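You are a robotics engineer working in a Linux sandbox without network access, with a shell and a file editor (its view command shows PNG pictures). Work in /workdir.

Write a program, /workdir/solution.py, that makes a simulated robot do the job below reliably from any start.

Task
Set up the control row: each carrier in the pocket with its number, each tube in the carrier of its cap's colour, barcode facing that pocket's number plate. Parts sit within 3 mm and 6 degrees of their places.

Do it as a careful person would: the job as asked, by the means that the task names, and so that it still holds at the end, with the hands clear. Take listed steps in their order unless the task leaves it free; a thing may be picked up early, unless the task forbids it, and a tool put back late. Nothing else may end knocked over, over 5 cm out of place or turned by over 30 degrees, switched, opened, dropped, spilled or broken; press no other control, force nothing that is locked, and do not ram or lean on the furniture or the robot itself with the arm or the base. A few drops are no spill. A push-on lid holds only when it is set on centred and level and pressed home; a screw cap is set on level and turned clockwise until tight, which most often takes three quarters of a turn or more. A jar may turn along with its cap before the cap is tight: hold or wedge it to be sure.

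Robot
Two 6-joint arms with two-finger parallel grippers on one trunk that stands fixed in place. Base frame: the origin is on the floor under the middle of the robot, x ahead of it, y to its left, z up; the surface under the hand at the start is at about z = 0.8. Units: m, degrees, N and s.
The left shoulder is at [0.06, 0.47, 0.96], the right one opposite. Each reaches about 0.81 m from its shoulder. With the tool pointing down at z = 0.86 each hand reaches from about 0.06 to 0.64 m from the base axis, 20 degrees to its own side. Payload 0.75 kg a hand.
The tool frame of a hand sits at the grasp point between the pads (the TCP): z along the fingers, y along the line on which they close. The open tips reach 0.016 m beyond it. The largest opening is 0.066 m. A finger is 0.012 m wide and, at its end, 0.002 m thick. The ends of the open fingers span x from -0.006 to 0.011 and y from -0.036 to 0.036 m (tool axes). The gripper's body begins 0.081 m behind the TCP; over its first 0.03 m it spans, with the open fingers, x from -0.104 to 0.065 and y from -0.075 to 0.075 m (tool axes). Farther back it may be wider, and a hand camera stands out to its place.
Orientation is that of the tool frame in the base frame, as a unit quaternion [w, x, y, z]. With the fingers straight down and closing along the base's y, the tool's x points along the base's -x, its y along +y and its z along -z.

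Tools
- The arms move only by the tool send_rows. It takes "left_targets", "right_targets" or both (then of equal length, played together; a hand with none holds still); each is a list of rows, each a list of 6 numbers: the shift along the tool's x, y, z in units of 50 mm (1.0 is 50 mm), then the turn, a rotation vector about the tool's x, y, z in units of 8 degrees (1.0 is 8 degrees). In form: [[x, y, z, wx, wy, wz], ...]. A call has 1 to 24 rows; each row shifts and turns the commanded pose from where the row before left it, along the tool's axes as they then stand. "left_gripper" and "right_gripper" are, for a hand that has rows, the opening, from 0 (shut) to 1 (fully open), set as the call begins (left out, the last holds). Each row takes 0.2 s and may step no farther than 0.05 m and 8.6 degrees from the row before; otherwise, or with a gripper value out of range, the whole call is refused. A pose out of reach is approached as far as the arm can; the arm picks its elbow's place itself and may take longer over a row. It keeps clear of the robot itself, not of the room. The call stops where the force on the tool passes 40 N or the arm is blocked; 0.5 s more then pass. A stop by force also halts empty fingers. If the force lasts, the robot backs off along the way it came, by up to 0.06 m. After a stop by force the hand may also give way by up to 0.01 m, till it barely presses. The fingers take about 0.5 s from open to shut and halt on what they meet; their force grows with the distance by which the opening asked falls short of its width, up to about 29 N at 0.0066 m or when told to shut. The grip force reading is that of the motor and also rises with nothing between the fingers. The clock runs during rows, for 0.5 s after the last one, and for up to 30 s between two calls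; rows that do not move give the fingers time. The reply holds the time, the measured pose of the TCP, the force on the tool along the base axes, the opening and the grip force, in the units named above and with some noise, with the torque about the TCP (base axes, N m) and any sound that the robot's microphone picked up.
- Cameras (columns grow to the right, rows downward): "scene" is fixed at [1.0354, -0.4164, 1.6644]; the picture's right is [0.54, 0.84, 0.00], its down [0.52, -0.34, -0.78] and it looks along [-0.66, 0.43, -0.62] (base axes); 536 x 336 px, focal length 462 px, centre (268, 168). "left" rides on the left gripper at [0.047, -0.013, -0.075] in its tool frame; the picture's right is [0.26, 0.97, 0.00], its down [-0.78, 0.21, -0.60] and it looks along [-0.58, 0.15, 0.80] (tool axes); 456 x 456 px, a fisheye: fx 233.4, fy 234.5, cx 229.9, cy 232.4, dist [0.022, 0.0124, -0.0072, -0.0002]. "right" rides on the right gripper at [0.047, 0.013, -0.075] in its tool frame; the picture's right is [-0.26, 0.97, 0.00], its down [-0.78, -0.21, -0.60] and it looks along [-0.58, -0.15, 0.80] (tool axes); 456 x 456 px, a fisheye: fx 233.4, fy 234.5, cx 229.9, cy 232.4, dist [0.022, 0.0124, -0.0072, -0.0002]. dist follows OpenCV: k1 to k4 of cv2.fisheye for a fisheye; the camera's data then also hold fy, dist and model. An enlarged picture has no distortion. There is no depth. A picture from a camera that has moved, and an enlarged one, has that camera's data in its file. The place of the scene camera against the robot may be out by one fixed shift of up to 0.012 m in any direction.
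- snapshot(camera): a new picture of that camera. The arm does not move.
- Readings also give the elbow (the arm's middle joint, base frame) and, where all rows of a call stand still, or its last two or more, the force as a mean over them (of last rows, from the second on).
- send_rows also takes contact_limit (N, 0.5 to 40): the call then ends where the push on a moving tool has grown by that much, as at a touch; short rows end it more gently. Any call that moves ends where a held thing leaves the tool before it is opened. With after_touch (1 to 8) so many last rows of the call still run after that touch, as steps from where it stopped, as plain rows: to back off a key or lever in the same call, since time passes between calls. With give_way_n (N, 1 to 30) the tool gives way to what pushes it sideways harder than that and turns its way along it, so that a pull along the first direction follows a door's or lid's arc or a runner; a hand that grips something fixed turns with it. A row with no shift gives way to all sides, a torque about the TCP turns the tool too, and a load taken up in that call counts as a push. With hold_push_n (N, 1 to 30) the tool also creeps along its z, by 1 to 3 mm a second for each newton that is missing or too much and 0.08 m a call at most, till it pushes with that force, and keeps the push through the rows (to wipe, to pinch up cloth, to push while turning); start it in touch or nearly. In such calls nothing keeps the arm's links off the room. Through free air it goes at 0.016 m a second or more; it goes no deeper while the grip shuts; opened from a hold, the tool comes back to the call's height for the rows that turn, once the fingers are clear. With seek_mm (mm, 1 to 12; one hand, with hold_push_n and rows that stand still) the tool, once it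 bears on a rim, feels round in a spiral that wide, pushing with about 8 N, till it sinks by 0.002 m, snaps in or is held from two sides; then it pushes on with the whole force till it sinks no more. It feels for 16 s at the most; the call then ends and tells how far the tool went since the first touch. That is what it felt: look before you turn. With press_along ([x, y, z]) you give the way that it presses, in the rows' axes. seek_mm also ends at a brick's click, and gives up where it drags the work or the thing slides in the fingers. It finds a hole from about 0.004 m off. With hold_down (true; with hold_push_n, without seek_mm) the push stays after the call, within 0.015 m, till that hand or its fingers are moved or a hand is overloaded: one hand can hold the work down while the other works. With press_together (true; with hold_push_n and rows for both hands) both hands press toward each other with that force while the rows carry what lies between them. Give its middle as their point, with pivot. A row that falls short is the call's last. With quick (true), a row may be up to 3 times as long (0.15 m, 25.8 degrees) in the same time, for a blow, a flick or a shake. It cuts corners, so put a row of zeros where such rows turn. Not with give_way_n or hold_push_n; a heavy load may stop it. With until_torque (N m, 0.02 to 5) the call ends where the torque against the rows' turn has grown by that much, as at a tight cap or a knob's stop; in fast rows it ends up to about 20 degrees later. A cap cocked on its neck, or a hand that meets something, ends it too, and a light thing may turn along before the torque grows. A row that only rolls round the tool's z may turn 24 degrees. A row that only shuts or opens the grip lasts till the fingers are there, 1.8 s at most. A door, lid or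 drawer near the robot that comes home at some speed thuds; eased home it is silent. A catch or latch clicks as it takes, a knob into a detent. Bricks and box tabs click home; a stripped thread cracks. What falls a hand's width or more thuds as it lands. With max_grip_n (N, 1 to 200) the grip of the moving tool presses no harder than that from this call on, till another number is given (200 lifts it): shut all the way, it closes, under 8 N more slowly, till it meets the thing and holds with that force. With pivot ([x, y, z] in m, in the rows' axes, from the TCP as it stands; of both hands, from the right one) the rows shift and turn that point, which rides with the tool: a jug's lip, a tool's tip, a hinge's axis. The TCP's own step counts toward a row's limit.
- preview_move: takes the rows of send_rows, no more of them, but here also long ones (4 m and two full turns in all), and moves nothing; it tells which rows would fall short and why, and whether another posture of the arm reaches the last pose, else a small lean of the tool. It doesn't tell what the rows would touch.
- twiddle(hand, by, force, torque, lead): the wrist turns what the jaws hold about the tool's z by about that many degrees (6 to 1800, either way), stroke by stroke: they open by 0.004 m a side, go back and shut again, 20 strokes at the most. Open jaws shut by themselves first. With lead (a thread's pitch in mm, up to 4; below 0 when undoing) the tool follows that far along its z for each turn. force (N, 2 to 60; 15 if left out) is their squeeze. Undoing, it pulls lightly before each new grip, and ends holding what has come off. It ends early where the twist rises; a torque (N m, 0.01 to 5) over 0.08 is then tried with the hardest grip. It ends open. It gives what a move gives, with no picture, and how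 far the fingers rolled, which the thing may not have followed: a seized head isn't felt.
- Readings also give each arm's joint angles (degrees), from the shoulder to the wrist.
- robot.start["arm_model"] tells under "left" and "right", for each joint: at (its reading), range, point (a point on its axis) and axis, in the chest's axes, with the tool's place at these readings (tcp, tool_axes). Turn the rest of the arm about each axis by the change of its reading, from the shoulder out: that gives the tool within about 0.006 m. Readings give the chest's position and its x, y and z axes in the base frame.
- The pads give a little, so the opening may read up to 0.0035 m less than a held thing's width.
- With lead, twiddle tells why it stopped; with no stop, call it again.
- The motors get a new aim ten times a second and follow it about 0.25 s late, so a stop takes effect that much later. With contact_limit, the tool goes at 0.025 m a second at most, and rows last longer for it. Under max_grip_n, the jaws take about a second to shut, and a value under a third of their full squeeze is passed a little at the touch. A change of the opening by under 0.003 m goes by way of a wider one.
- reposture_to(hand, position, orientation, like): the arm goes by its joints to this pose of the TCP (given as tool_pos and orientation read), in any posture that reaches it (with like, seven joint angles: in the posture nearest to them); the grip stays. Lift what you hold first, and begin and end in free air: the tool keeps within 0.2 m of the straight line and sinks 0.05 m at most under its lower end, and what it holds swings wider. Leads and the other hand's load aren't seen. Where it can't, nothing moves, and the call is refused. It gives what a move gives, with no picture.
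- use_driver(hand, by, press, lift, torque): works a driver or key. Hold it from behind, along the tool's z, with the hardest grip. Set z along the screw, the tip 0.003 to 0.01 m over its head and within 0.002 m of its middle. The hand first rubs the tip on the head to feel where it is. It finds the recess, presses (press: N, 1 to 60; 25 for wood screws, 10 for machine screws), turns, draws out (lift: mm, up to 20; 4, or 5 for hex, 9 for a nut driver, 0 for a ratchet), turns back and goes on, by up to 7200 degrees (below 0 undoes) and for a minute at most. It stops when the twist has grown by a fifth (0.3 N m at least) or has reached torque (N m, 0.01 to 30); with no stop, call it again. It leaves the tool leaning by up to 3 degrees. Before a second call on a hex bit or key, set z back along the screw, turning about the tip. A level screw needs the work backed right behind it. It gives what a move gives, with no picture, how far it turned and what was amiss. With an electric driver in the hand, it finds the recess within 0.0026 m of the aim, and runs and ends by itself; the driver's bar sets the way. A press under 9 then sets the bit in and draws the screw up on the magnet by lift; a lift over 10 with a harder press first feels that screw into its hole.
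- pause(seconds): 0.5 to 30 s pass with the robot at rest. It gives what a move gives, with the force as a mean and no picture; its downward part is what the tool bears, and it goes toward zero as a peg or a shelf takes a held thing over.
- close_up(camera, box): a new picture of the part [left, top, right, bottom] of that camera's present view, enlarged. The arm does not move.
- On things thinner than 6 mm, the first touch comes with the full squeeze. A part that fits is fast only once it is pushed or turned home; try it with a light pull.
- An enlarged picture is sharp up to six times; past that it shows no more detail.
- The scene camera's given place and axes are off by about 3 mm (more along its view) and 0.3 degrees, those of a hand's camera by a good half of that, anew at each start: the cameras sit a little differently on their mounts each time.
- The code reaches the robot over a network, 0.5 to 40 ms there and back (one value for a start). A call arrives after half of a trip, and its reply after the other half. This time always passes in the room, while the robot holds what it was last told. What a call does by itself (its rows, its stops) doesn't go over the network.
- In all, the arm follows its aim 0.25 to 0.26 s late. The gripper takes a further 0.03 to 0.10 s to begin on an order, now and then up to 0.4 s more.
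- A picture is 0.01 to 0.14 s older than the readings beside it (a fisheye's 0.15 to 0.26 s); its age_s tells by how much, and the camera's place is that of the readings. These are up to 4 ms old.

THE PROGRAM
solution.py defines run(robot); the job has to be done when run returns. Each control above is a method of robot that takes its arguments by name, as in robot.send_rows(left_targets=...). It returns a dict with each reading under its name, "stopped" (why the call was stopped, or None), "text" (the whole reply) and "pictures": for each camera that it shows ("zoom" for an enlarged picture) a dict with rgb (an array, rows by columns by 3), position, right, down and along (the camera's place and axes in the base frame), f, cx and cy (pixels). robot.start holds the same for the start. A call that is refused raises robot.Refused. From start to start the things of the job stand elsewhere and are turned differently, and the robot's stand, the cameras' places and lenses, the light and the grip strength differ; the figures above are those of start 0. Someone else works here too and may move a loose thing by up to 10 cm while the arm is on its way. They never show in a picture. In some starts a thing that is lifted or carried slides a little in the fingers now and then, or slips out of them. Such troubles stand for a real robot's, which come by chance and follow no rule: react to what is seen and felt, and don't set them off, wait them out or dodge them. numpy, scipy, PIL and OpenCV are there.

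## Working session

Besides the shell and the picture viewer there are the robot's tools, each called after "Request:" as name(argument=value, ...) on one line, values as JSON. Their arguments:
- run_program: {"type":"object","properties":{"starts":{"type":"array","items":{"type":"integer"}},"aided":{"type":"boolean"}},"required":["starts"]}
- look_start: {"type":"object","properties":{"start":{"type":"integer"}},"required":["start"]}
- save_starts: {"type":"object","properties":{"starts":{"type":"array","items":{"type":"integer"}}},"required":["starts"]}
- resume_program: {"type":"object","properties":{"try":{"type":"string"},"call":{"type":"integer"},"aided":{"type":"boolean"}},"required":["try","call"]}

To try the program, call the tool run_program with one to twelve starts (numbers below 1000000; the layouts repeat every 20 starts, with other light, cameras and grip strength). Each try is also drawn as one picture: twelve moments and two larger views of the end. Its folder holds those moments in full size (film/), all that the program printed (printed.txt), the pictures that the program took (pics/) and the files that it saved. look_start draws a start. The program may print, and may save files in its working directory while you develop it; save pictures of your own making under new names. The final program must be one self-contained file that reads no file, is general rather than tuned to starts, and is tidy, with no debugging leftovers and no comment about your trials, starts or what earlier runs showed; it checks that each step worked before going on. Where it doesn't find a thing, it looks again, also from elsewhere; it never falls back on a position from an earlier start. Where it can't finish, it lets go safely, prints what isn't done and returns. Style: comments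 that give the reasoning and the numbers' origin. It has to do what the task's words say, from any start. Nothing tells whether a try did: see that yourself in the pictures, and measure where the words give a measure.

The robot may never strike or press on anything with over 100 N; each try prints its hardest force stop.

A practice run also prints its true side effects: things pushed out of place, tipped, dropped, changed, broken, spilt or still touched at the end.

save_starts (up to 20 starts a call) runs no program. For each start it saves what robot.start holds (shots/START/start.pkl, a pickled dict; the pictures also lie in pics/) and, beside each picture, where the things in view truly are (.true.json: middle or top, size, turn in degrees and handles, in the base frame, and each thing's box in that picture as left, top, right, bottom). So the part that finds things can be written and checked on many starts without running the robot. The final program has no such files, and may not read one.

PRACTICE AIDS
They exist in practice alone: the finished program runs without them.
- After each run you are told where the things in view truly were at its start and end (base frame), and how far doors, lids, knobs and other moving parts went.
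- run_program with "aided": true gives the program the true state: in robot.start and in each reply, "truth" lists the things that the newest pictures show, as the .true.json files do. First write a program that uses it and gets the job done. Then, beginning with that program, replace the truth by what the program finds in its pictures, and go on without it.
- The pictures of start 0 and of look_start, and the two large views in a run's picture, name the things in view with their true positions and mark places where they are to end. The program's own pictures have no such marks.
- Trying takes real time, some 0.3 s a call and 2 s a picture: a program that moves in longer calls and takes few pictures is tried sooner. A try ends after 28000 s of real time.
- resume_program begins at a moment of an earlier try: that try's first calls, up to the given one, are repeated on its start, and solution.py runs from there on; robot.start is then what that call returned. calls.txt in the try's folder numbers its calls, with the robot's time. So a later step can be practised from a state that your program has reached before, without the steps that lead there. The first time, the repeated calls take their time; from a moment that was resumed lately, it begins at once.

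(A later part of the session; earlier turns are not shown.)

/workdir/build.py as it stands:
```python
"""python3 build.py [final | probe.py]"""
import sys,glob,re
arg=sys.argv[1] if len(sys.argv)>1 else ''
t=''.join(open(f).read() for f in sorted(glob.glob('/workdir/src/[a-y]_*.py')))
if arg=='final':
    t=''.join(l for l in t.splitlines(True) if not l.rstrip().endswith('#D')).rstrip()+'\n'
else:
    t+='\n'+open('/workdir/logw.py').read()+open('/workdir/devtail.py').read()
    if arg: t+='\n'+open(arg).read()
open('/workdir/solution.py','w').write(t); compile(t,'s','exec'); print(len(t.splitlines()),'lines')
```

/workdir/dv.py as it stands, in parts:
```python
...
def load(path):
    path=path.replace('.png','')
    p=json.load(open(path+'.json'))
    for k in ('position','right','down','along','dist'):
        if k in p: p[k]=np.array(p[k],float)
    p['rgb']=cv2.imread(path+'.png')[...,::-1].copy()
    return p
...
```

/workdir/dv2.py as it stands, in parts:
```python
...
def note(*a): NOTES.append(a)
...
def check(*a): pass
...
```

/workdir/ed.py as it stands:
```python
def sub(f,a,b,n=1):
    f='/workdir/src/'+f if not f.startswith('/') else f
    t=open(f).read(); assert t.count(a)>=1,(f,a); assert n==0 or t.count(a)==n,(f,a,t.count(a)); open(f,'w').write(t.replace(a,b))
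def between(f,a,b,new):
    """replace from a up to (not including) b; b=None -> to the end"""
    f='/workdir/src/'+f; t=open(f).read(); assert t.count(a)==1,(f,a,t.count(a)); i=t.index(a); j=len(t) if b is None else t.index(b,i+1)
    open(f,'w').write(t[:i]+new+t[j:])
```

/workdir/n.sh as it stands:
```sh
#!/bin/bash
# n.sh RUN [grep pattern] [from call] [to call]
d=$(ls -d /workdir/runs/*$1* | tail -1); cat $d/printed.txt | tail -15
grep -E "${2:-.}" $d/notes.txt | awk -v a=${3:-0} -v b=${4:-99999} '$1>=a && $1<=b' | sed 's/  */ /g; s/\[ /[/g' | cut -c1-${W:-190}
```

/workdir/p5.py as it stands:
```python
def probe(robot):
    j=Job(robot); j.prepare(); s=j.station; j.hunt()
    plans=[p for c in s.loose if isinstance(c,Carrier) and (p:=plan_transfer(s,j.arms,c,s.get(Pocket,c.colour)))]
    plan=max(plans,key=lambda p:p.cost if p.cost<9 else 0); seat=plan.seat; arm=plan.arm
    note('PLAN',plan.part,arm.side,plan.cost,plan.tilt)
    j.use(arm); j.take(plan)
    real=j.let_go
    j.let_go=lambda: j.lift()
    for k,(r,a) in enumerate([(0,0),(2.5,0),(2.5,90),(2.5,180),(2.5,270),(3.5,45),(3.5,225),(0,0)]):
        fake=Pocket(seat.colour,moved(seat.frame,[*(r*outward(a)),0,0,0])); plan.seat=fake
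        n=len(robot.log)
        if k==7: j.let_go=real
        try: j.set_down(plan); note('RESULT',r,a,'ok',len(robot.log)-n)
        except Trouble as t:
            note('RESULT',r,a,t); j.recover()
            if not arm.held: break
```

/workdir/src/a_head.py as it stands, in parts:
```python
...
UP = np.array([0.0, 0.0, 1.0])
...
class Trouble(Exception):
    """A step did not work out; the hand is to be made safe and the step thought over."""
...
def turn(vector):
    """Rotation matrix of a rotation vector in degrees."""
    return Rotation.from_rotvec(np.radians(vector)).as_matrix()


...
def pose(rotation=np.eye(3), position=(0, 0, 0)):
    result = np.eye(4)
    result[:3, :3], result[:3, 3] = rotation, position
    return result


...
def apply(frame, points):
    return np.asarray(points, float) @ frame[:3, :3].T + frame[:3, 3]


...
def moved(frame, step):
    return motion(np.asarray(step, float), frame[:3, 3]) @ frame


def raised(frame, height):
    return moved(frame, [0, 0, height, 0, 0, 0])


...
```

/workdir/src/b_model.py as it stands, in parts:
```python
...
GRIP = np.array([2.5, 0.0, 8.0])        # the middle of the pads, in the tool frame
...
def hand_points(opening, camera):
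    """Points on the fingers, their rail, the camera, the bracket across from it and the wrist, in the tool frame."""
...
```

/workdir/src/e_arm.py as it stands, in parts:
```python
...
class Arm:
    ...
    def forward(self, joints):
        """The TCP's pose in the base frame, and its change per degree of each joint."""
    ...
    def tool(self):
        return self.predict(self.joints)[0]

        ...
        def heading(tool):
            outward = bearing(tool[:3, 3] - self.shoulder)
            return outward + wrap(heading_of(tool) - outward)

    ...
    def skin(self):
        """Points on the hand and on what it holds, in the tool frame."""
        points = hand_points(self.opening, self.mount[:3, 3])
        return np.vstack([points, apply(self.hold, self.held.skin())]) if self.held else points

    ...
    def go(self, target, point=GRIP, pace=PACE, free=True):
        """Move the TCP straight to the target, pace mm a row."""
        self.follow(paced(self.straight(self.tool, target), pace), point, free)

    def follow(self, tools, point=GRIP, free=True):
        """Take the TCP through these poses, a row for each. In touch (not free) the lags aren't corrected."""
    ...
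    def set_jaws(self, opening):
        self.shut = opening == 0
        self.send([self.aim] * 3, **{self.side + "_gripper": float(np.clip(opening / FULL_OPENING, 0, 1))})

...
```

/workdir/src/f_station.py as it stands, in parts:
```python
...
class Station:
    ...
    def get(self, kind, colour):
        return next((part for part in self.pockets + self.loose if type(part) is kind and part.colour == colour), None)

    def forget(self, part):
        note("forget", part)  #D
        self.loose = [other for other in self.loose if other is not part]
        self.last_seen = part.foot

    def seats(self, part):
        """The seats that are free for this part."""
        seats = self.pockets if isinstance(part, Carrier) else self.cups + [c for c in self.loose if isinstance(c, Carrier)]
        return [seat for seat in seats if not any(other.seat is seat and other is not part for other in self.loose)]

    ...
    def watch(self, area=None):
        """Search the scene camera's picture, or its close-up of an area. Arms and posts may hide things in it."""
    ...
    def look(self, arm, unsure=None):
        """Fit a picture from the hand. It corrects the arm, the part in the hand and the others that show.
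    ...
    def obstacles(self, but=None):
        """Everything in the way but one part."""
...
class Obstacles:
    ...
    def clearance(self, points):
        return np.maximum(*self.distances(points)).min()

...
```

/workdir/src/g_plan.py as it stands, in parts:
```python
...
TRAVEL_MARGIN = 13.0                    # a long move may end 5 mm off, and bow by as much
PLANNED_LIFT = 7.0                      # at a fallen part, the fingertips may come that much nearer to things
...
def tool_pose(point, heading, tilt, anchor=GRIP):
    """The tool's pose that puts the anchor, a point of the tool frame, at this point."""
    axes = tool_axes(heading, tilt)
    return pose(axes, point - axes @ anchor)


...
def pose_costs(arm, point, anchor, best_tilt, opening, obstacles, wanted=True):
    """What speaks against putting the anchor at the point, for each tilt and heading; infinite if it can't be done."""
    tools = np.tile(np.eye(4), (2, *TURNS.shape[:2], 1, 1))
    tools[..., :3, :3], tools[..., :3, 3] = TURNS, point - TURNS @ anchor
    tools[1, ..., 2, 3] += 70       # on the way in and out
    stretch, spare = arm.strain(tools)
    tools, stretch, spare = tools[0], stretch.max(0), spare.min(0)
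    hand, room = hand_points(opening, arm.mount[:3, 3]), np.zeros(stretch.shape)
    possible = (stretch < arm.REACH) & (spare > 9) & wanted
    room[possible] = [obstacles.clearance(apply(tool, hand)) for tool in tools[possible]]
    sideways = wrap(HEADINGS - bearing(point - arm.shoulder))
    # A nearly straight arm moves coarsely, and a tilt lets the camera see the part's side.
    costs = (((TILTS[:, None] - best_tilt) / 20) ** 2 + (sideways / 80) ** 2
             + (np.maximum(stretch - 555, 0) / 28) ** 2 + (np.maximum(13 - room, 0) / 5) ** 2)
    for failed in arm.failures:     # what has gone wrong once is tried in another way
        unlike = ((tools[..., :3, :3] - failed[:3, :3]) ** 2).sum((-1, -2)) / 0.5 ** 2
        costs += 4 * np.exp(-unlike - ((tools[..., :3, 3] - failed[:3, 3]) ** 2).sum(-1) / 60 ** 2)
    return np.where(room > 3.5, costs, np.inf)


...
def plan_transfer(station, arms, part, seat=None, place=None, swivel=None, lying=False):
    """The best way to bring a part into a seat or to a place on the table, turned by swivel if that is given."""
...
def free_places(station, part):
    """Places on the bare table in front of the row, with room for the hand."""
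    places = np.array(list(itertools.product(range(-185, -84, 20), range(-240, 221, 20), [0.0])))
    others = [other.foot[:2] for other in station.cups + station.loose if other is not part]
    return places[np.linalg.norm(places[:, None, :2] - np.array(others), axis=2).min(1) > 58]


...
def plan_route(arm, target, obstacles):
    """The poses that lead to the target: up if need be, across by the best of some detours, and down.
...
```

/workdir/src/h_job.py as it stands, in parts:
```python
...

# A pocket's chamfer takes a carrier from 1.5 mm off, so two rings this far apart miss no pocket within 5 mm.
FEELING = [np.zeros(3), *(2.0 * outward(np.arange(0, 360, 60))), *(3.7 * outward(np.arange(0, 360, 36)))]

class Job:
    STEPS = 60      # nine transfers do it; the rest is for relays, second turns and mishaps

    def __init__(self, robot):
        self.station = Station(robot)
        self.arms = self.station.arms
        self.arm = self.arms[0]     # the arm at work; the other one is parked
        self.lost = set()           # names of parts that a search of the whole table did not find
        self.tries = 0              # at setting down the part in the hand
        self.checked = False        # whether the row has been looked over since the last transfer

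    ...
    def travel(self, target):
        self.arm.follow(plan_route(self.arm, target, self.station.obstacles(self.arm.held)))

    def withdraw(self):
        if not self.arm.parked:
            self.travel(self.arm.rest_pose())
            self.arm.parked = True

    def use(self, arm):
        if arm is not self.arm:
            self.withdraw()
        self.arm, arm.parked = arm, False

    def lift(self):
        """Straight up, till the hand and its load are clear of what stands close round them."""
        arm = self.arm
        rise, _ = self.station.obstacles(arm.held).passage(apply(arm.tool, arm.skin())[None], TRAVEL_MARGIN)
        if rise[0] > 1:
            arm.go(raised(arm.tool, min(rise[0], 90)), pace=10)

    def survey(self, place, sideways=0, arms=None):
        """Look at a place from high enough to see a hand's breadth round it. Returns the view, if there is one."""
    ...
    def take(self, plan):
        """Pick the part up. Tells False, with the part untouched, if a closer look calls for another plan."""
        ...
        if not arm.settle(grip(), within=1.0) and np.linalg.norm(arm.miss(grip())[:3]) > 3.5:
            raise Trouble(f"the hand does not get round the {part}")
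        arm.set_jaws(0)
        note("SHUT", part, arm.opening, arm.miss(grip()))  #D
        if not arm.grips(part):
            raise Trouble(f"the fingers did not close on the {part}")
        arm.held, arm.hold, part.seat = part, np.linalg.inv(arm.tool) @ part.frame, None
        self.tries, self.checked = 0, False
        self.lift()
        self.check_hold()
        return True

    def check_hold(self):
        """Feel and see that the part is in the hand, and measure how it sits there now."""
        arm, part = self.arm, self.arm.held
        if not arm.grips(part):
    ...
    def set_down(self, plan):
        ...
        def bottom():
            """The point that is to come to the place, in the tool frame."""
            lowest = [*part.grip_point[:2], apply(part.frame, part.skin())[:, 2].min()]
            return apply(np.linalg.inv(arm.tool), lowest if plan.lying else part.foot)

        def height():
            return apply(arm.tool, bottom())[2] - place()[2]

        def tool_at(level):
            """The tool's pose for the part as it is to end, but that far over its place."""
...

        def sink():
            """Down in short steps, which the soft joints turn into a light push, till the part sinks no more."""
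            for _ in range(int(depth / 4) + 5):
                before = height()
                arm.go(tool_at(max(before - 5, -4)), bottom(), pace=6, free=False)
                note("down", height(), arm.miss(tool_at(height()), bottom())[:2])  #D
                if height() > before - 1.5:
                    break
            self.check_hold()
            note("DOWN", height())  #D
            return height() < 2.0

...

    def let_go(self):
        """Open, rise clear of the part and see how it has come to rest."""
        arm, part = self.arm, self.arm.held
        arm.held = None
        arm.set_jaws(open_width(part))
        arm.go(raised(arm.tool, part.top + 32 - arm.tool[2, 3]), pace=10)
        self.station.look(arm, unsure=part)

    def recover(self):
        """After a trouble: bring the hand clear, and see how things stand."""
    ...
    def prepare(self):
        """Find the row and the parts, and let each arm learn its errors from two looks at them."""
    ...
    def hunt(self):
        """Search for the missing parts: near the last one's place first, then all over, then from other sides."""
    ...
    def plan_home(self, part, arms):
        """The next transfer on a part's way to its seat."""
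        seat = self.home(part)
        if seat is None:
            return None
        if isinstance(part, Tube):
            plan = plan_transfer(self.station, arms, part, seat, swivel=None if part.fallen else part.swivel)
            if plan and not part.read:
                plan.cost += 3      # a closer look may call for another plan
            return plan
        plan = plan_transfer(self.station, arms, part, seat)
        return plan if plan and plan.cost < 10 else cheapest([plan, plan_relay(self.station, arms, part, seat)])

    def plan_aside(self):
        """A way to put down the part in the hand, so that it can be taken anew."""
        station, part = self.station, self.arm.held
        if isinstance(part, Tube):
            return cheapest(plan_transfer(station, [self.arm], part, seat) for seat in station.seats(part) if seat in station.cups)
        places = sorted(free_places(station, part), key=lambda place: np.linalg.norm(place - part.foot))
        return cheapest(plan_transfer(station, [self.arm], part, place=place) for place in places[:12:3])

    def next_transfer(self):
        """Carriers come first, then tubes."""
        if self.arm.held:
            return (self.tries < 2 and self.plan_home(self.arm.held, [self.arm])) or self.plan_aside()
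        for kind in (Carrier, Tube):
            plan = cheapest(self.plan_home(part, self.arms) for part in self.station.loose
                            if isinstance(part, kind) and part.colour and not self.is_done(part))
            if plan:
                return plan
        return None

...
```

```bash
cd /workdir && cat > moves.py <<'E'
"""python3 moves.py RUN : when did things move that were not in the hand"""
import pickle,sys,glob,numpy as np,re
for d in sorted(glob.glob(f'/workdir/runs/{sys.argv[1]}*')):
    L=pickle.load(open(d+'/log.pkl','rb')); N=[l.split() for l in open(d+'/notes.txt')]
    plans=[(int(n[0]),n[2]+' '+n[3]) for n in N if len(n)>3 and n[1]=='PLAN']
    last={}
    for i,(n,kw,r) in enumerate(L):
        for t in r.get('truth',[]):
            if 'banded' not in t['name'] and 'control' not in t['name']: continue
            name=t['name'].split()[0]+' '+t['name'].split()[-1]; c=np.array(t['centre'])*1000
            cur=[p for k,p in plans if k<i]
            if name in last and np.linalg.norm(c-last[name][1])>2.5 and not any(p==name for k,p in plans if k<i and (k>=last[name][0] or p==cur[-1] or k==max([kk for kk,_ in plans if kk<=last[name][0]],default=-1))):
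                print(d.split('/')[-1],name,'calls',last[name][0],i,'by',c-last[name][1],'tilt',t['tilt'],'during',cur[-1:])
            last[name]=(i,c)
E
python3 moves.py 01[345]; W=200 ./n.sh 015_start9 'route|HOLD|PLAN' 0 40
```

```text
014_start4 red carrier calls 252 253 by [-2.  2.  0.] tilt 1 during ['red tube']
6 route right [-273.6 -460.4 257.4] [-80.1 -133.2 162.7] bow [0.00 0.00 0.00] top 257.40 cost 391.79
8 route right [-81.9 -122.3 159.2] [-119.2 -76.7 157.0] bow [0.00 0.00 0.00] top 159.16 cost 86.25
10 route right [-119.2 -75.5 154.6] [-275.6 -462.2 260.0] bow [0.00 0.00 0.00] top 260.00 cost 430.28
11 route left [-274.1 396.5 256.8] [-83.6 125.9 162.7] bow [0.00 0.00 0.00] top 256.80 cost 344.11
13 route left [-84.8 138.8 160.3] [-109.8 65.5 162.7] bow [0.00 0.00 0.00] top 162.66 cost 118.28
15 PLAN blue carrier left 6.11 42
16 route left [-110.4 65.4 161.3] [-128.2 165.5 86.0] bow [0.00 0.00 0.00] top 161.34 cost 187.06
27 HOLD blue carrier 31.20 [9.2 -0.3 9.6] [-0.1 -0.0 57.3] 0.90
27 route left [-128.5 165.9 56.1] [0.9 -55.9 84.9] bow [85.0 0.0 12.7] top 84.87 cost 368.01
29 HOLD blue carrier 31.00 [9.2 -0.2 9.7] [1.0 -0.5 57.3] 0.88
31 HOLD blue carrier 31.00 [9.3 -0.2 9.6] [0.5 -0.1 57.3] 0.90
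36 HOLD blue carrier 31.00 [9.6 -0.2 9.3] [1.8 -0.7 57.3] 0.88
```

```bash
cd /workdir && W=200 ./n.sh 015_start9 . 17 29 | grep -v " look"; python3 - <<'E'
import pickle,numpy as np
L=pickle.load(open('/workdir/runs/015_start9/log.pkl','rb')); last=None
for i,(n,kw,r) in enumerate(L):
    for t in r.get('truth',[]):
        if t['name']=='green banded carrier' and t['centre']!=last: print(i,t['centre'],t['tilt'],r.get('left_tool_pos')); last=t['centre']
E
W=200 ./n.sh 014_start4 'HOLD|DOWN|down|truth|PLACED|route' 236 262
```

```text
17 go left by [-17.8 100.2 -75.3 -11.9 -21.3 39.6] miss [-0.4 3.0 -0.4 -0.1 0.0 0.1] dq [-0.23 -0.33 0.58 -0.44 -0.22 0.45] lag [-0.12 -0.49 0.27 -0.64 -0.05 0.40] F [1.2 -1.6 2.9]
18 fingers left [3.3 0.1 -3.1] 0.81
18 truth blue carrier at [-124.6 165.3 23.0] est-true [-0.57 -0.06 -0.01] tilt 0 est 0.01 yaw 105.00 label 15.00 est 0.00
19 go left by [-1.1 4.5 -16.8 0.2 -0.3 0.2] miss [-0.0 1.5 -2.5 0.1 0.2 0.1] dq [-0.01 0.28 0.19 -0.68 0.21 0.77] lag [-0.06 -0.05 0.17 -1.10 -0.05 0.94] F [0.0 -1.9 3.6]
20 truth blue carrier at [-124.6 165.3 23.0] est-true [-0.51 -0.28 -0.00] tilt 0 est 0.03 yaw 105.00 label 15.00 est -0.00
21 go left by [-0.4 0.3 -24.4 -0.1 0.3 -0.1] miss [0.21 1.42 -0.98 -0.64 -0.70 -0.27] dq [-0.12 0.03 0.19 -0.51 -0.09 0.54] lag [-0.13 -0.16 -0.52 -1.27 -0.25 1.10] F [-5.9 5.6 2.3]
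22 truth blue carrier at [-124.6 165.3 23.0] est-true [-0.98 -0.36 0.01] tilt 0 est 0.04 yaw 105.00 label 15.00 est 0.00
23 go left by [-1.6 1.4 -4.1 -0.7 -0.5 -0.3] miss [-1.77 -0.83 -1.34 0.49 -0.16 0.21] dq [0.29 0.03 0.11 0.09 0.15 -0.02] lag [-0.05 -0.25 0.26 -0.92 -0.05 0.81] F [0.3 -1.2 2.9]
24 go left by [-1.79 -0.91 -1.34 0.49 -0.16 0.21] miss [0.74 -0.49 0.67 0.29 -0.86 0.66] dq [-0.03 -0.01 -0.10 -0.29 0.01 0.41] lag [-0.08 -0.26 0.16 -0.86 -0.12 1.04] F [-0.10 -0.70 1.50]
25 SHUT blue carrier 31.30 [0.52 -0.68 0.72 0.17 -0.85 0.98]
26 go left by [0.0 0.0 13.0 0.0 0.0 0.0] miss [-0.28 0.20 -1.92 0.34 0.45 0.05] dq [-0.02 0.20 0.05 -0.17 -0.12 0.10] lag [0.01 -1.43 0.15 -0.88 0.08 0.92] F [6.8 -6.2 -4.2]
27 HOLD blue carrier 31.20 [9.2 -0.3 9.6] [-0.1 -0.0 57.3] 0.90
27 truth blue carrier at [-124.6 165.3 23.0] est-true [-1.00 -0.44 0.25] tilt 0 est 0.07 yaw 112.00 label 22.00 est -0.03
27 route left [-128.5 165.9 56.1] [0.9 -55.9 84.9] bow [85.0 0.0 12.7] top 84.87 cost 368.01
28 go left by [129.3 -221.8 28.8 0.0 0.1 -24.0] miss [2.0 -2.7 6.6 -0.2 -1.0 0.4] dq [-0.23 -0.02 -1.10 1.33 0.12 -1.30] lag [-0.08 -0.15 -1.66 0.53 0.26 -0.43] F [-10.6 11.0 -0.5]
29 HOLD blue carrier 31.00 [9.2 -0.2 9.7] [1.0 -0.5 57.3] 0.88
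29 truth blue carrier at [1.4 -54.7 45.0] est-true [-0.03 -0.07 -0.01] tilt 1 est 1.11 yaw 88.00 label -2.00 est -24.65
0 [0.454, 0.022, 0.823] 0 [0.3738, 0.1867, 1.0109]
270 [0.455, 0.022, 0.823] 2 [0.5538, -0.0453, 0.8613]
272 [0.454, 0.022, 0.823] 1 [0.5535, -0.0444, 0.8598]
273 [0.453, 0.023, 0.823] 0 [0.5527, -0.0459, 0.856]
279 [0.452, 0.023, 0.823] 0 [0.5515, -0.0453, 0.8538]
280 [0.452, 0.024, 0.823] 0 [0.5517, -0.0456, 0.8537]
286 [0.451, 0.024, 0.823] 1 [0.5507, -0.043, 0.858]
287 [0.45, 0.024, 0.823] 0 [0.5508, -0.0435, 0.8537]
316 [0.45, 0.025, 0.823] 0 [0.549, -0.0456, 0.8588]
330 [0.449, 0.025, 0.823] 0 [0.5516, -0.0479, 0.8668]
The control row is set up.
236 truth red tube at [13.0 114.0 63.0] est-true [0.02 0.56 -0.39] tilt 0 est 0.25 yaw -40.00 label -130.00 est -130.54
238 truth red tube at [13.0 114.0 63.0] est-true [-0.05 0.53 -0.39] tilt 0 est 0.24 yaw -40.00 label -130.00 est -130.54
243 HOLD red tube 15.30 [1.81 0.14 -1.35] [-0.4 -0.7 57.3] 0.75
243 truth red tube at [12.0 115.0 104.0] est-true [-0.51 -0.07 0.20] tilt 1 est 0.81 yaw -40.00 label -130.00 est -130.20
243 route left [11.7 114.5 145.1] [12.8 114.5 146.4] bow [0.00 0.00 0.00] top 146.36 cost 199.24
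246 HOLD red tube 15.30 [1.97 0.10 -1.53] [-0.3 -0.4 57.3] 0.97
246 truth red tube at [14.0 115.0 105.0] est-true [-0.41 0.77 0.58] tilt 1 est 0.49 yaw -90.00 label -180.00 est 179.63
249 HOLD red tube 15.30 [1.92 0.09 -1.46] [-0.2 -0.0 57.3] 0.88
249 truth red tube at [12.0 115.0 94.0] est-true [-0.25 0.60 1.80] tilt 0 est 0.21 yaw -90.00 label -180.00 est 179.65
250 down 26.15
251 down 22.00
252 down 18.16
253 down 9.35
254 down 2.41
255 down 1.65
257 HOLD red tube 15.30 [1.93 0.07 -1.66] [1.0 -0.7 57.3] 0.70
257 truth red tube at [14.0 115.0 63.0] est-true [-0.75 0.98 1.01] tilt 2 est 1.23 yaw -90.00 label -180.00 est 179.32
257 DOWN 1.60
261 PLACED red tube red carrier [0.40 0.04 0.00] 0.23 0.67 0.39
261 truth red tube at [13.0 116.0 63.0] est-true [-0.65 0.42 -0.60] tilt 0 est 0.23 yaw -90.00 label -180.00 est 179.61
261 route left [12.5 116.5 135.8] [-211.0 450.5 260.0] bow [0.00 0.00 0.00] top 260.00 cost 420.66
```

```bash
cd /workdir && python3 - <<'E'
from ed import *
between('h_job.py','        def sink():','    def let_go','''        def aim(offset):
            """Hover just over the rim, by this offset (along and across the heading) off the middle."""
            shift = [*(turn(UP * plan.second)[:, :2] @ offset), 0, 0, 0]
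            for _ in range(7):
                miss = arm.miss(moved(tool_at(height()), shift), bottom())
                if np.hypot(*miss[:2]) < 1.0 and np.linalg.norm(miss[3:]) < 2 and depth + 0.5 < height() < depth + 6:
                    break
                arm.go(moved(tool_at(np.clip(height() - 1, depth + 2, depth + 4)), shift), bottom())
            return shift

        def sink(shift):
            """Down in short steps, which the soft joints turn into a light push, till it is down or has caught."""
            stalls = 0
            while height() > 1.5 and stalls < 2:
                before = height()
                arm.go(moved(tool_at(max(before - 4.5, -1)), shift if before > depth - 3 else np.zeros(6)), bottom(), pace=6, free=False)
                note("down", height(), arm.miss(tool_at(height()), bottom())[:2])  #D
                stalls += height() > before - 1.2
            self.check_hold()
            note("DOWN", height())  #D

        self.tries += 1
        self.travel(tool_at(depth + TRAVEL_MARGIN + 2))
        self.check_hold()
        arm.go(tool_at(depth + 7), bottom(), pace=10)
        self.check_hold()
        for offset in AIMS if isinstance(seat, Pocket) else [(0, 0)] * 3:
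            hand = apply(tool_at(PLANNED_LIFT * plan.lying), hand_points(arm.opening, arm.mount[:3, 3]))
            if self.station.obstacles(part).clearance(hand) < 2:
                raise Trouble(f"there is no room for the hand at the {part}'s place")
            sink(aim(offset))
            if height() < 3.5:      # from here, a seat guides it the rest of the way
                self.let_go()
                note("PLACED", part, part.seat, part.foot - place(), part.lean, part.support, getattr(part, "swivel", 0.0))  #D
                check(self.station, part)  #D
                return
            arm.go(raised(arm.tool, depth + 5 - height()), pace=10)
        raise Trouble(f"the {part} does not go down into its place")

''')
between('h_job.py',"# A pocket's chamfer",'class Job','''# Where a carrier is aimed, try after try, from its pocket's middle along and across the hand's heading. The chamfer
# takes it from 1.5 mm off. It is aimed short, since a tilted wrist gives under a push and slides it forward.
AIMS = [(-0.8, 0), (-2.2, 0), (-1.5, 1.8), (-1.5, -1.8), (0.8, 0), (-3.6, 0)]


''')
sub('h_job.py','''        self.lift()
        self.check_hold()
        return True
''','''        self.lift()
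        self.check_hold()
        if np.linalg.norm(part.grip_point - apply(arm.tool, GRIP)) > 7:      # half the length of a cap
            self.tries = self.TRIES
            raise Trouble(f"the {part} has slid in the fingers")
        return True
''')
sub('h_job.py','self.tries < 2','self.tries < self.TRIES')
sub('h_job.py','''
    def __init__(self, robot):
        self.station = Station''','''    TRIES = 1       # at a part's seat, before it is put aside and taken anew

    def __init__(self, robot):
        self.station = Station''')
between('h_job.py','    def plan_aside','    def next_transfer','''    def plan_aside(self):
        """A way to put down the part in the hand as near as may be, so that it can be taken anew."""
        station, part = self.station, self.arm.held
        if isinstance(part, Tube):
            spots = [(seat, seat.floor) for seat in station.seats(part) if seat in station.cups or seat.seat]
        else:
            spots = [(None, place) for place in free_places(station, part)]
            here = pose(position=part.foot * [1, 1, 0])
            spots += [(None, here[:3, 3])] * (station.obstacles(part).clearance(apply(here, part.skin() + 2 * UP)) > 1.5)
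        for seat, place in sorted(spots, key=lambda spot: np.hypot(*(spot[1] - part.foot)[:2]))[:40]:
            plan = plan_transfer(station, [self.arm], part, seat, place)
            if plan and plan.cost < 14:
                return plan
        return None

''')
sub('g_plan.py','(np.maximum(stretch - 555, 0) / 28) ** 2','(np.maximum(stretch - 535, 0) / 24) ** 2')
sub('g_plan.py','(stretch < arm.REACH) &','(stretch < arm.REACH - 6) &')
sub('h_job.py','plan.cost < 10 else','plan.cost < 9 else')
E
python3 build.py p5.py; python3 t_plan.py 2 6 7 9 & python3 t_plan.py 10 14 16 19; wait
```

```text
1825 lines
2 13s redCl(2,12) yelCl(0,18) greCl(1,24) bluCl(3,30) greCl(8,36) greTl(1,30) bluTl(2,42) yelTl(1,42) redTl(3,36) LEFT []
6 44s redCl(2,12) yelCl(1,24) greCl(3,30) bluCr(6,30) greCl*(7,12) greCr(2,18) greTr(1,24) yelTr(2,36) bluTr(2,24) redTr(6,42) LEFT []
7 37s yelCl(4,30) greCr(4,24) greCr(4,36) bluCr(6,42) redCr*(8,12) redCl(3,24) greTl(3,42) bluTr(4,30) yelTr(3,42) redTr(9,48) LEFT []
9 30s redCl(3,24) yelCl(3,30) greCr(6,36) greCl(8,36) bluCl(12,42) greTl(3,42) bluTr(6,42) redTl(9,48) yelTl(7,48) LEFT []
10 35s greCr(3,18) greCr(1,24) redCr(5,42) bluCl*(7,12) bluCr(2,18) yelCr(8,42) greTr(1,24) yelTr(2,36) bluTr(2,24) redTr(5,42) LEFT []
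14 32s redCl(2,18) yelCl(1,24) bluCr(4,30) greCr(5,36) greCl*(10,18) greCr(3,18) bluTr(3,36) greTl(3,36) yelTl(5,48) redTl(5,42) LEFT []
16 33s redCl(4,24) yelCl(3,30) greCl(6,36) bluCr(7,42) greCl*(9,12) greCr(4,30) bluTr(4,42) greTl(5,42) redTl(7,48) yelTl(7,48) LEFT []
19 48s bluCr(3,24) greCr(2,30) yelCr(6,42) greCl*(10,18) greCr(5,30) redCr*(13,6) redCl(6,36) bluTr(4,30) greTr(2,42) yelTr(3,48) redTr(9,60) LEFT []
```

Request:
run_program(starts=[2,10,9], aided=true)

```text
start 2: the program ran to its end; ended at 46 s after 18 calls; force stops 0; side effects: none; picture: runs/016_start2/film.png
truly, at the start (base frame, m): red banded carrier middle [0.321, 0.108, 0.823], turned 48.0 degrees; yellow banded carrier middle [0.382, 0.274, 0.823], turned 130.0 degrees; green banded carrier middle [0.38, 0.195, 0.823], turned 97.0 degrees; blue banded carrier middle [0.512, 0.322, 0.823], turned -157.0 degrees; grey banded carrier middle [0.49, 0.259, 0.823], turned -99.0 degrees; red capped control tube middle [0.355, -0.028, 0.845], turned -40.0 degrees; yellow capped control tube middle [0.355, -0.116, 0.845], turned -125.0 degrees; green capped control tube middle [0.355, 0.016, 0.845], turned -80.0 degrees; blue capped control tube middle [0.355, -0.072, 0.845], turned -155.0 degrees
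truly, at the end (base frame, m): red banded carrier middle [0.321, 0.108, 0.823], turned 48.0 degrees; yellow banded carrier middle [0.382, 0.274, 0.823], turned 130.0 degrees; green banded carrier middle [0.38, 0.195, 0.823], turned 97.0 degrees; blue banded carrier middle [0.512, 0.322, 0.823], turned -157.0 degrees; grey banded carrier middle [0.436, 0.284, 0.823], turned -103.0 degrees; red capped control tube middle [0.355, -0.028, 0.845], turned -40.0 degrees; yellow capped control tube middle [0.355, -0.116, 0.845], turned -125.0 degrees; green capped control tube middle [0.355, 0.016, 0.845], turned -80.0 degrees; blue capped control tube middle [0.355, -0.072, 0.845], turned -155.0 degrees; far left drawer middle [0.428, 0.044, 0.626], slid to 0.0 (shut 0.0, open 0.36); flat-top tube carrier middle [0.609, -0.496, 0.913], turned -65.0 degrees; sample tube middle [0.66, -0.489, 0.946], turned -30.0 degrees; funnel-mouth tube carrier middle [0.66, -0.489, 0.913], turned -80.0 degrees
truly, parts that move: far left drawer slides from 0 (shut) to 360 (open) mm: 0 at the start, 0 to 0 on the way, 0 at the end
Traceback (most recent call last):
  File "solution.py", line 1788, in run
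    try: (globals().get('probe') or _real)(r)
         ~~~~~~~~~~~~~~~~~~~~~~~~~~~~~~~~~^^^
  File "solution.py", line 1815, in probe
    j.use(arm); j.take(plan)
                ~~~~~~^^^^^^
  File "solution.py", line 1512, in take
    view = self.sight(part)
  File "solution.py", line 1492, in sight
    raise Trouble(f"the {part} is not where it was")
<run_path>.Trouble: the grey carrier is not where it was

start 10: the program ran to its end; ended at 215 s after 178 calls; force stops 0; side effects: none; picture: runs/016_start10/film.png
truly, at the start (base frame, m): red banded carrier middle [0.443, -0.276, 0.823], turned -90.0 degrees; yellow banded carrier middle [0.38, 0.145, 0.823], turned 24.0 degrees; green banded carrier middle [0.39, -0.04, 0.823], turned -102.0 degrees; blue banded carrier middle [0.482, 0.141, 0.823], turned 11.0 degrees; grey banded carrier middle [0.352, 0.051, 0.823], turned -30.0 degrees; red capped control tube middle [0.355, -0.178, 0.845], turned -40.0 degrees; yellow capped control tube middle [0.355, -0.266, 0.845], turned -125.0 degrees; green capped control tube middle [0.355, -0.134, 0.845], turned -80.0 degrees; blue capped control tube middle [0.355, -0.222, 0.845], turned -155.0 degrees; far left drawer middle [0.428, -0.106, 0.626], slid to 0.0 (shut 0.0, open 0.36)
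truly, at the end (base frame, m): red banded carrier middle [0.518, 0.037, 0.828], turned -96.0 degrees; yellow banded carrier middle [0.38, 0.145, 0.823], turned 24.0 degrees; green banded carrier middle [0.39, -0.04, 0.823], turned -102.0 degrees; blue banded carrier middle [0.482, 0.141, 0.823], turned 11.0 degrees; grey banded carrier middle [0.352, 0.051, 0.823], turned -30.0 degrees; red capped control tube middle [0.355, -0.178, 0.845], turned -40.0 degrees; yellow capped control tube middle [0.355, -0.266, 0.845], turned -125.0 degrees; green capped control tube middle [0.355, -0.134, 0.845], turned -80.0 degrees; blue capped control tube middle [0.355, -0.222, 0.845], turned -155.0 degrees
truly, parts that move: far left drawer slides from 0 (shut) to 360 (open) mm: 0 at the start, 0 to 0 on the way, 0 at the end

start 9: the program ran to its end; ended at 250 s after 225 calls; force stops 0; side effects: none; picture: runs/016_start9/film.png
truly, at the start (base frame, m): red banded carrier middle [0.475, 0.12, 0.823], turned 24.0 degrees; yellow banded carrier middle [0.545, 0.213, 0.823], turned -16.0 degrees; green banded carrier middle [0.454, 0.022, 0.823], turned -119.0 degrees; blue banded carrier middle [0.431, 0.185, 0.823], turned 105.0 degrees; grey banded carrier middle [0.383, 0.109, 0.823], turned 145.0 degrees; red capped control tube middle [0.405, -0.078, 0.845], turned -40.0 degrees; yellow capped control tube middle [0.405, -0.166, 0.845], turned -125.0 degrees; green capped control tube middle [0.405, -0.034, 0.845], turned -80.0 degrees; blue capped control tube middle [0.405, -0.122, 0.845], turned -155.0 degrees; far left drawer middle [0.478, -0.006, 0.626], slid to 0.0 (shut 0.0, open 0.36)
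truly, at the end (base frame, m): red banded carrier middle [0.475, 0.12, 0.823], turned 24.0 degrees; yellow banded carrier middle [0.545, 0.213, 0.823], turned -16.0 degrees; green banded carrier middle [0.454, 0.022, 0.823], turned -119.0 degrees; blue banded carrier middle [0.431, 0.185, 0.823], turned 105.0 degrees; grey banded carrier middle [0.568, -0.096, 0.828], turned 121.0 degrees; red capped control tube middle [0.405, -0.078, 0.845], turned -40.0 degrees; yellow capped control tube middle [0.405, -0.166, 0.845], turned -125.0 degrees; green capped control tube middle [0.405, -0.034, 0.845], turned -80.0 degrees; far left drawer middle [0.478, -0.006, 0.626], slid to 0.0 (shut 0.0, open 0.36)
truly, parts that move: far left drawer slides from 0 (shut) to 360 (open) mm: 0 at the start, 0 to 0 on the way, 0 at the end
```

```bash
cd /workdir && for s in 2 10 9; do echo == $s; W=120 ./n.sh 016_start$s 'PLAN|RESULT|DOWN|PLACED'| cut -d' ' -f2- | tr '\n' ';'; echo; done; python3 moves.py 016
```

```text
== 2
(most recent call last):; File "solution.py", line 1788, in run;   try: (globals().get('probe') or _real)(r);        ~~~~~~~~~~~~~~~~~~~~~~~~~~~~~~~~~^^^; File "solution.py", line 1815, in probe;   j.use(arm); j.take(plan);               ~~~~~~^^^^^^; File "solution.py", line 1512, in take;   view = self.sight(part); File "solution.py", line 1492, in sight;   raise Trouble(f"the {part} is not where it was");the grey carrier is not where it was;;PLAN grey carrier left 6.25 42;
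== 10
PLAN red carrier right 7.14 42;DOWN 0.98;PLACED red carrier None [-3.1 -2.9 11.1] 0.22 0.90 0.00;RESULT 0 0 ok 9;DOWN 9.62;DOWN 0.81;PLACED red carrier None [-0.1 -1.5 18.6] 0.35 0.89 0.00;RESULT 2.50 0 ok 19;DOWN 9.50;DOWN 0.87;PLACED red carrier None [-1.1 -0.2 26.0] 0.73 0.82 0.00;RESULT 2.50 90 ok 20;DOWN 0.91;PLACED red carrier None [0.3 -0.1 22.4] 1.21 0.81 0.00;RESULT 2.50 180 ok 16;DOWN 1.29;PLACED red carrier None [1.1 2.7 26.0] 2.68 0.71 0.00;RESULT 2.50 270 ok 14;DOWN 10.23;DOWN 11.13;DOWN 10.76;DOWN 10.47;DOWN 10.47;DOWN 9.80;RESULT 3.50 45 the red carrier does not go down into its place;DOWN 1.01;PLACED red carrier None [1.6 1.4 25.4] 0.86 0.96 0.00;RESULT 3.50 225 ok 10;DOWN 0.74;PLACED red carrier red pocket [0.25 0.22 0.00] 0.00 0.90 0.00;RESULT 0 0 ok 12;
== 9
PLAN grey carrier right 5.65 36;DOWN 1.08;PLACED grey carrier None [-2.1 -3.2 14.2] 0.70 0.88 0.00;RESULT 0 0 ok 10;DOWN 9.93;DOWN 9.61;DOWN 9.49;DOWN 10.32;DOWN 10.01;DOWN 1.55;PLACED grey carrier None [-1.7 -0.1 22.8] 1.54 0.90 0.00;RESULT 2.50 0 ok 46;DOWN 10.03;DOWN 9.49;DOWN 9.98;DOWN 0.94;PLACED grey carrier None [-2.0 -3.7 24.1] 0.54 0.95 0.00;RESULT 2.50 90 ok 33;DOWN 0.83;PLACED grey carrier None [1.3 -1.1 22.0] 0.10 0.90 0.00;RESULT 2.50 180 ok 10;DOWN 1.06;PLACED grey carrier None [1.0 -0.9 24.1] 0.88 0.93 0.00;RESULT 2.50 270 ok 11;DOWN 10.58;DOWN 10.40;DOWN 10.38;DOWN 10.71;DOWN 10.59;DOWN 9.68;RESULT 3.50 45 the grey carrier does not go down into its place;DOWN 0.88;PLACED grey carrier None [4.5 -0.2 29.1] 1.98 0.94 0.00;RESULT 3.50 225 ok 12;DOWN 0.83;PLACED grey carrier grey pocket [-0.21 -1.05 0.00] 0.00 0.94 0.00;RESULT 0 0 ok 11;
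```

```bash
cd /workdir && python3 - <<'E'
from ed import *
between('h_job.py',"# Where a carrier is aimed",'class Job','''# Where a carrier is aimed, try after try, along and across the hand's heading: a pocket's chamfer takes it from 1.5 mm off.
AIMS = np.array([(0, 0), (-1.6, 0), (-0.8, 2), (-0.8, -2), (1.6, 0), (-3.2, 0)])


''')
sub('h_job.py','''        for offset in AIMS if isinstance(seat, Pocket) else [(0, 0)] * 3:
''','''        # A tilted wrist gives under a push and slides a carrier forward by about 4 mm, so that is aimed short.
        for offset in AIMS - [2.4 * np.hypot(*arm.tool[:2, 2]), 0] if isinstance(seat, Pocket) else np.zeros((3, 2)):
''')
E
cat > p6.py <<'E'
def probe(robot):
    j=Job(robot); j.prepare(); s=j.station; j.hunt()
    rnd=np.random.default_rng(int(1e4*abs(robot.start['left_tool_pos'][0])))
    def drop(plan,share,extra=0):
        arm=plan.arm; part=plan.part
        depth=plan.seat.RIM-plan.seat.FLOOR
        target=raised(tool_pose(plan.place+UP*part.GRIP_HEIGHT,plan.second,plan.tilt+extra),depth+15)
        way=plan_route(arm,target,s.obstacles(part)); k=max(1,int(share*len(way)))
        arm.follow(way[:k]); note('DROP',part,part.foot,part.lean)
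        arm.held=None; s.forget(part); arm.set_jaws(part.WIDTH+10); robot.pause(seconds=2)
        arm.go(raised(arm.tool,40)); s.look(arm)
    n=0
    for k in range(14):
        try:
            plan=j.next_transfer()
            if plan is None: break
            j.use(plan.arm)
            if j.arm.held or j.take(plan):
                n+=1
                if isinstance(plan.part,Tube): drop(plan,rnd.uniform(.15,1))
                elif plan.part.colour=='grey' and plan.seat: drop(plan,.55,-75)
                else: j.set_down(plan)
        except Trouble as t:
            note('TROUBLE',t); j.recover()
    for place in itertools.product((-170,-60),(-160,-40,80,190)):
        try: j.survey(place)
        except Trouble as t: note('TROUBLE',t)
    j.withdraw(); s.watch([(-230, 70), (-250, 0)]); s.watch([(-230, 70), (0, 270)])
E
python3 build.py p6.py
```

```text
1837 lines
```

Request:
run_program(starts=[0,3,5,11], aided=true)

```text
start 0: the program ran to its end; ended at 326 s after 191 calls; force stops 0; side effects: qc puck5 is still touched; picture: runs/017_start0/film.png
truly, at the start (base frame, m): red banded carrier middle [0.265, 0.175, 0.823], turned -127.0 degrees; yellow banded carrier middle [0.332, 0.175, 0.823], turned 11.0 degrees; green banded carrier middle [0.345, 0.098, 0.823], turned -117.0 degrees; blue banded carrier middle [0.358, 0.021, 0.823], turned 151.0 degrees; grey banded carrier middle [0.436, 0.216, 0.823], turned 11.0 degrees; red capped control tube middle [0.305, -0.078, 0.845], turned -40.0 degrees; yellow capped control tube middle [0.305, -0.166, 0.845], turned -125.0 degrees; green capped control tube middle [0.305, -0.034, 0.845], turned -80.0 degrees; blue capped control tube middle [0.305, -0.122, 0.845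], turned -155.0 degrees; far left drawer middle [0.378, -0.006, 0.626], slid to 0.0 (shut 0.0, open 0.36)
truly, at the end (base frame, m): red banded carrier middle [0.468, 0.135, 0.828], turned -117.0 degrees; yellow banded carrier middle [0.459, 0.077, 0.828], turned 1.0 degrees; green banded carrier middle [0.456, 0.019, 0.828], turned -127.0 degrees; blue banded carrier middle [0.459, -0.038, 0.828], turned 171.0 degrees; grey banded carrier middle [0.279, -0.425, 1.04], turned -63.0 degrees; red capped control tube middle [0.305, -0.078, 0.845], turned -40.0 degrees; yellow capped control tube middle [0.305, -0.166, 0.845], turned -125.0 degrees; green capped control tube middle [0.305, -0.034, 0.845], turned -80.0 degrees; blue capped control tube middle [0.305, -0.122, 0.845], turned -155.0 degrees; flat-top tube carrier middle [0.559, -0.546, 0.913], turned -65.0 degrees; sample tube middle [0.61, -0.539, 0.946], turned -30.0 degrees; funnel-mouth tube carrier middle [0.61, -0.539, 0.913], turned -80.0 degrees; middle left drawer middle [0.378, -0.485, 0.626], slid to 0.0 (shut 0.0, open 0.36)
truly, parts that move: far left drawer slides from 0 (shut) to 360 (open) mm: 0 at the start, 0 to 0 on the way, 0 at the end; middle left drawer slides from 0 (shut) to 360 (open) mm: 0 at the start, 0 to 0 on the way, 0 at the end

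start 3: the program ran to its end; ended at 50 s after 29 calls; force stops 0; side effects: qc puck1 is still touched; picture: runs/017_start3/film.png
truly, at the start (base frame, m): red banded carrier middle [0.339, 0.081, 0.823], turned -82.0 degrees; yellow banded carrier middle [0.458, 0.236, 0.823], turned 101.0 degrees; green banded carrier middle [0.38, 0.236, 0.823], turned 71.0 degrees; blue banded carrier middle [0.359, 0.009, 0.823], turned 42.0 degrees; grey banded carrier middle [0.39, -0.144, 0.823], turned -9.0 degrees; red capped control tube middle [0.305, -0.078, 0.845], turned -40.0 degrees; yellow capped control tube middle [0.305, -0.166, 0.845], turned -125.0 degrees; green capped control tube middle [0.305, -0.034, 0.845], turned -80.0 degrees; blue capped control tube middle [0.305, -0.122, 0.845], turned -155.0 degrees; far left drawer middle [0.378, -0.006, 0.626], slid to 0.0 (shut 0.0, open 0.36)
truly, at the end (base frame, m): red banded carrier middle [0.339, 0.079, 0.836], turned -85.0 degrees; yellow banded carrier middle [0.458, 0.236, 0.823], turned 101.0 degrees; green banded carrier middle [0.38, 0.236, 0.823], turned 71.0 degrees; blue banded carrier middle [0.359, 0.009, 0.823], turned 42.0 degrees; grey banded carrier middle [0.39, -0.144, 0.823], turned -9.0 degrees; red capped control tube middle [0.305, -0.078, 0.845], turned -40.0 degrees; yellow capped control tube middle [0.305, -0.166, 0.845], turned -125.0 degrees; green capped control tube middle [0.305, -0.034, 0.845], turned -80.0 degrees; blue capped control tube middle [0.305, -0.122, 0.845], turned -155.0 degrees; far left drawer middle [0.378, -0.006, 0.626], slid to 0.0 (shut 0.0, open 0.36); flat-top tube carrier middle [0.559, -0.546, 0.913], turned -65.0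 degrees; sample tube middle [0.61, -0.539, 0.946], turned -30.0 degrees; funnel-mouth tube carrier middle [0.61, -0.539, 0.913], turned -80.0 degrees
truly, parts that move: far left drawer slides from 0 (shut) to 360 (open) mm: 0 at the start, 0 to 0 on the way, 0 at the end; middle left drawer slides from 0 (shut) to 360 (open) mm: 0 at the start, 0 to 0 on the way, 0 at the end
Traceback (most recent call last):
  File "solution.py", line 1788, in run
    try: (globals().get('probe') or _real)(r)
         ~~~~~~~~~~~~~~~~~~~~~~~~~~~~~~~~~^^^
  File "solution.py", line 1824, in probe
    plan=j.next_transfer()
  File "solution.py", line 1708, in next_transfer
    return (self.tries < self.TRIES and self.plan_home(self.arm.held, [self.arm])) or self.plan_aside()
                                                                                      ~~~~~~~~~~~~~~~^^
  File "solution.py", line 1698, in plan_aside
    spots += [(None, here[:3, 3])] * (station.obstacles(part).clearance(apply(here, part.skin() + 2 * UP)) > 1.5)
             ~~~~~~~~~~~~~~~~~~~~~~^~~~~~~~~~~~~~~~~~~~~~~~~~~~~~~~~~~~~~~~~~~~~~~~~~~~~~~~~~~~~~~~~~~~~~~~~~~~~~
TypeError: can't multiply sequence by non-int of type 'numpy.bool'

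start 5: the program ran to its end; ended at 271 s after 135 calls; force stops 0; side effects: qc puck5 is still touched; picture: runs/017_start5/film.png
truly, at the start (base frame, m): red banded carrier middle [0.347, 0.131, 0.823], turned 63.0 degrees; yellow banded carrier middle [0.364, 0.264, 0.823], turned -145.0 degrees; green banded carrier middle [0.368, -0.15, 0.823], turned -36.0 degrees; blue banded carrier middle [0.28, 0.103, 0.823], turned -112.0 degrees; grey banded carrier middle [0.349, 0.057, 0.823], turned -126.0 degrees; red capped control tube middle [0.305, -0.078, 0.845], turned -40.0 degrees; yellow capped control tube middle [0.305, -0.166, 0.845], turned -125.0 degrees; green capped control tube middle [0.305, -0.034, 0.845], turned -80.0 degrees; blue capped control tube middle [0.305, -0.122, 0.845], turned -155.0 degrees; flat-top tube carrier middle [0.559, -0.546, 0.913], turned -65.0 degrees; far left drawer middle [0.378, -0.006, 0.626], slid to 0.0 (shut 0.0, open 0.36)
truly, at the end (base frame, m): red banded carrier middle [0.349, -0.046, 0.818], turned -111.0 degrees; yellow banded carrier middle [0.422, 0.123, 0.828], turned 170.0 degrees; green banded carrier middle [0.368, -0.15, 0.823], turned -36.0 degrees; blue banded carrier middle [0.458, -0.038, 0.828], turned -132.0 degrees; grey banded carrier middle [0.278, -0.438, 1.045], turned -175.0 degrees; red capped control tube middle [0.305, -0.078, 0.845], turned -40.0 degrees; yellow capped control tube middle [0.305, -0.166, 0.845], turned -125.0 degrees; green capped control tube middle [0.305, -0.034, 0.845], turned -80.0 degrees; blue capped control tube middle [0.305, -0.122, 0.845], turned -155.0 degrees; flat-top tube carrier middle [0.559, -0.546, 0.913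], turned -65.0 degrees; sample tube middle [0.61, -0.539, 0.946], turned -30.0 degrees; funnel-mouth tube carrier middle [0.61, -0.539, 0.913], turned -80.0 degrees; middle left drawer middle [0.378, -0.485, 0.626], slid to 0.0 (shut 0.0, open 0.36)
truly, parts that move: far left drawer slides from 0 (shut) to 360 (open) mm: 0 at the start, 0 to 0 on the way, 0 at the end; middle left drawer slides from 0 (shut) to 360 (open) mm: 0 at the start, 0 to 0 on the way, 0 at the end

start 11: the program ran to its end; ended at 319 s after 192 calls; force stops 0; side effects: qc puck5 is still touched; picture: runs/017_start11/film.png
truly, at the start (base frame, m): red banded carrier middle [0.298, 0.153, 0.823], turned -177.0 degrees; yellow banded carrier middle [0.371, 0.14, 0.823], turned -15.0 degrees; green banded carrier middle [0.306, 0.075, 0.823], turned -75.0 degrees; blue banded carrier middle [0.353, -0.032, 0.823], turned 112.0 degrees; grey banded carrier middle [0.463, 0.245, 0.823], turned -32.0 degrees; red capped control tube middle [0.305, -0.078, 0.845], turned -40.0 degrees; yellow capped control tube middle [0.305, -0.166, 0.845], turned -125.0 degrees; green capped control tube middle [0.305, -0.034, 0.845], turned -80.0 degrees; blue capped control tube middle [0.305, -0.122, 0.845], turned -155.0 degrees; far left drawer middle [0.378, -0.006, 0.626], slid to 0.0 (shut 0.0, open 0.36)
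truly, at the end (base frame, m): red banded carrier middle [0.468, 0.136, 0.828], turned -166.0 degrees; yellow banded carrier middle [0.458, 0.079, 0.828], turned -25.0 degrees; green banded carrier middle [0.455, 0.021, 0.828], turned -80.0 degrees; blue banded carrier middle [0.459, -0.037, 0.828], turned 38.0 degrees; grey banded carrier middle [0.27, -0.44, 1.047], turned -111.0 degrees; red capped control tube middle [0.305, -0.078, 0.845], turned -40.0 degrees; yellow capped control tube middle [0.305, -0.166, 0.845], turned -125.0 degrees; green capped control tube middle [0.305, -0.034, 0.845], turned -80.0 degrees; blue capped control tube middle [0.305, -0.122, 0.845], turned -155.0 degrees; flat-top tube carrier middle [0.559, -0.546, 0.913], turned -65.0 degrees; sample tube middle [0.61, -0.539, 0.946], turned -30.0 degrees; funnel-mouth tube carrier middle [0.61, -0.539, 0.913], turned -80.0 degrees
truly, parts that move: far left drawer slides from 0 (shut) to 360 (open) mm: 0 at the start, 0 to 0 on the way, 0 at the end; middle left drawer slides from 0 (shut) to 360 (open) mm: 0 at the start, 0 to 0 on the way, 0 at the end
```

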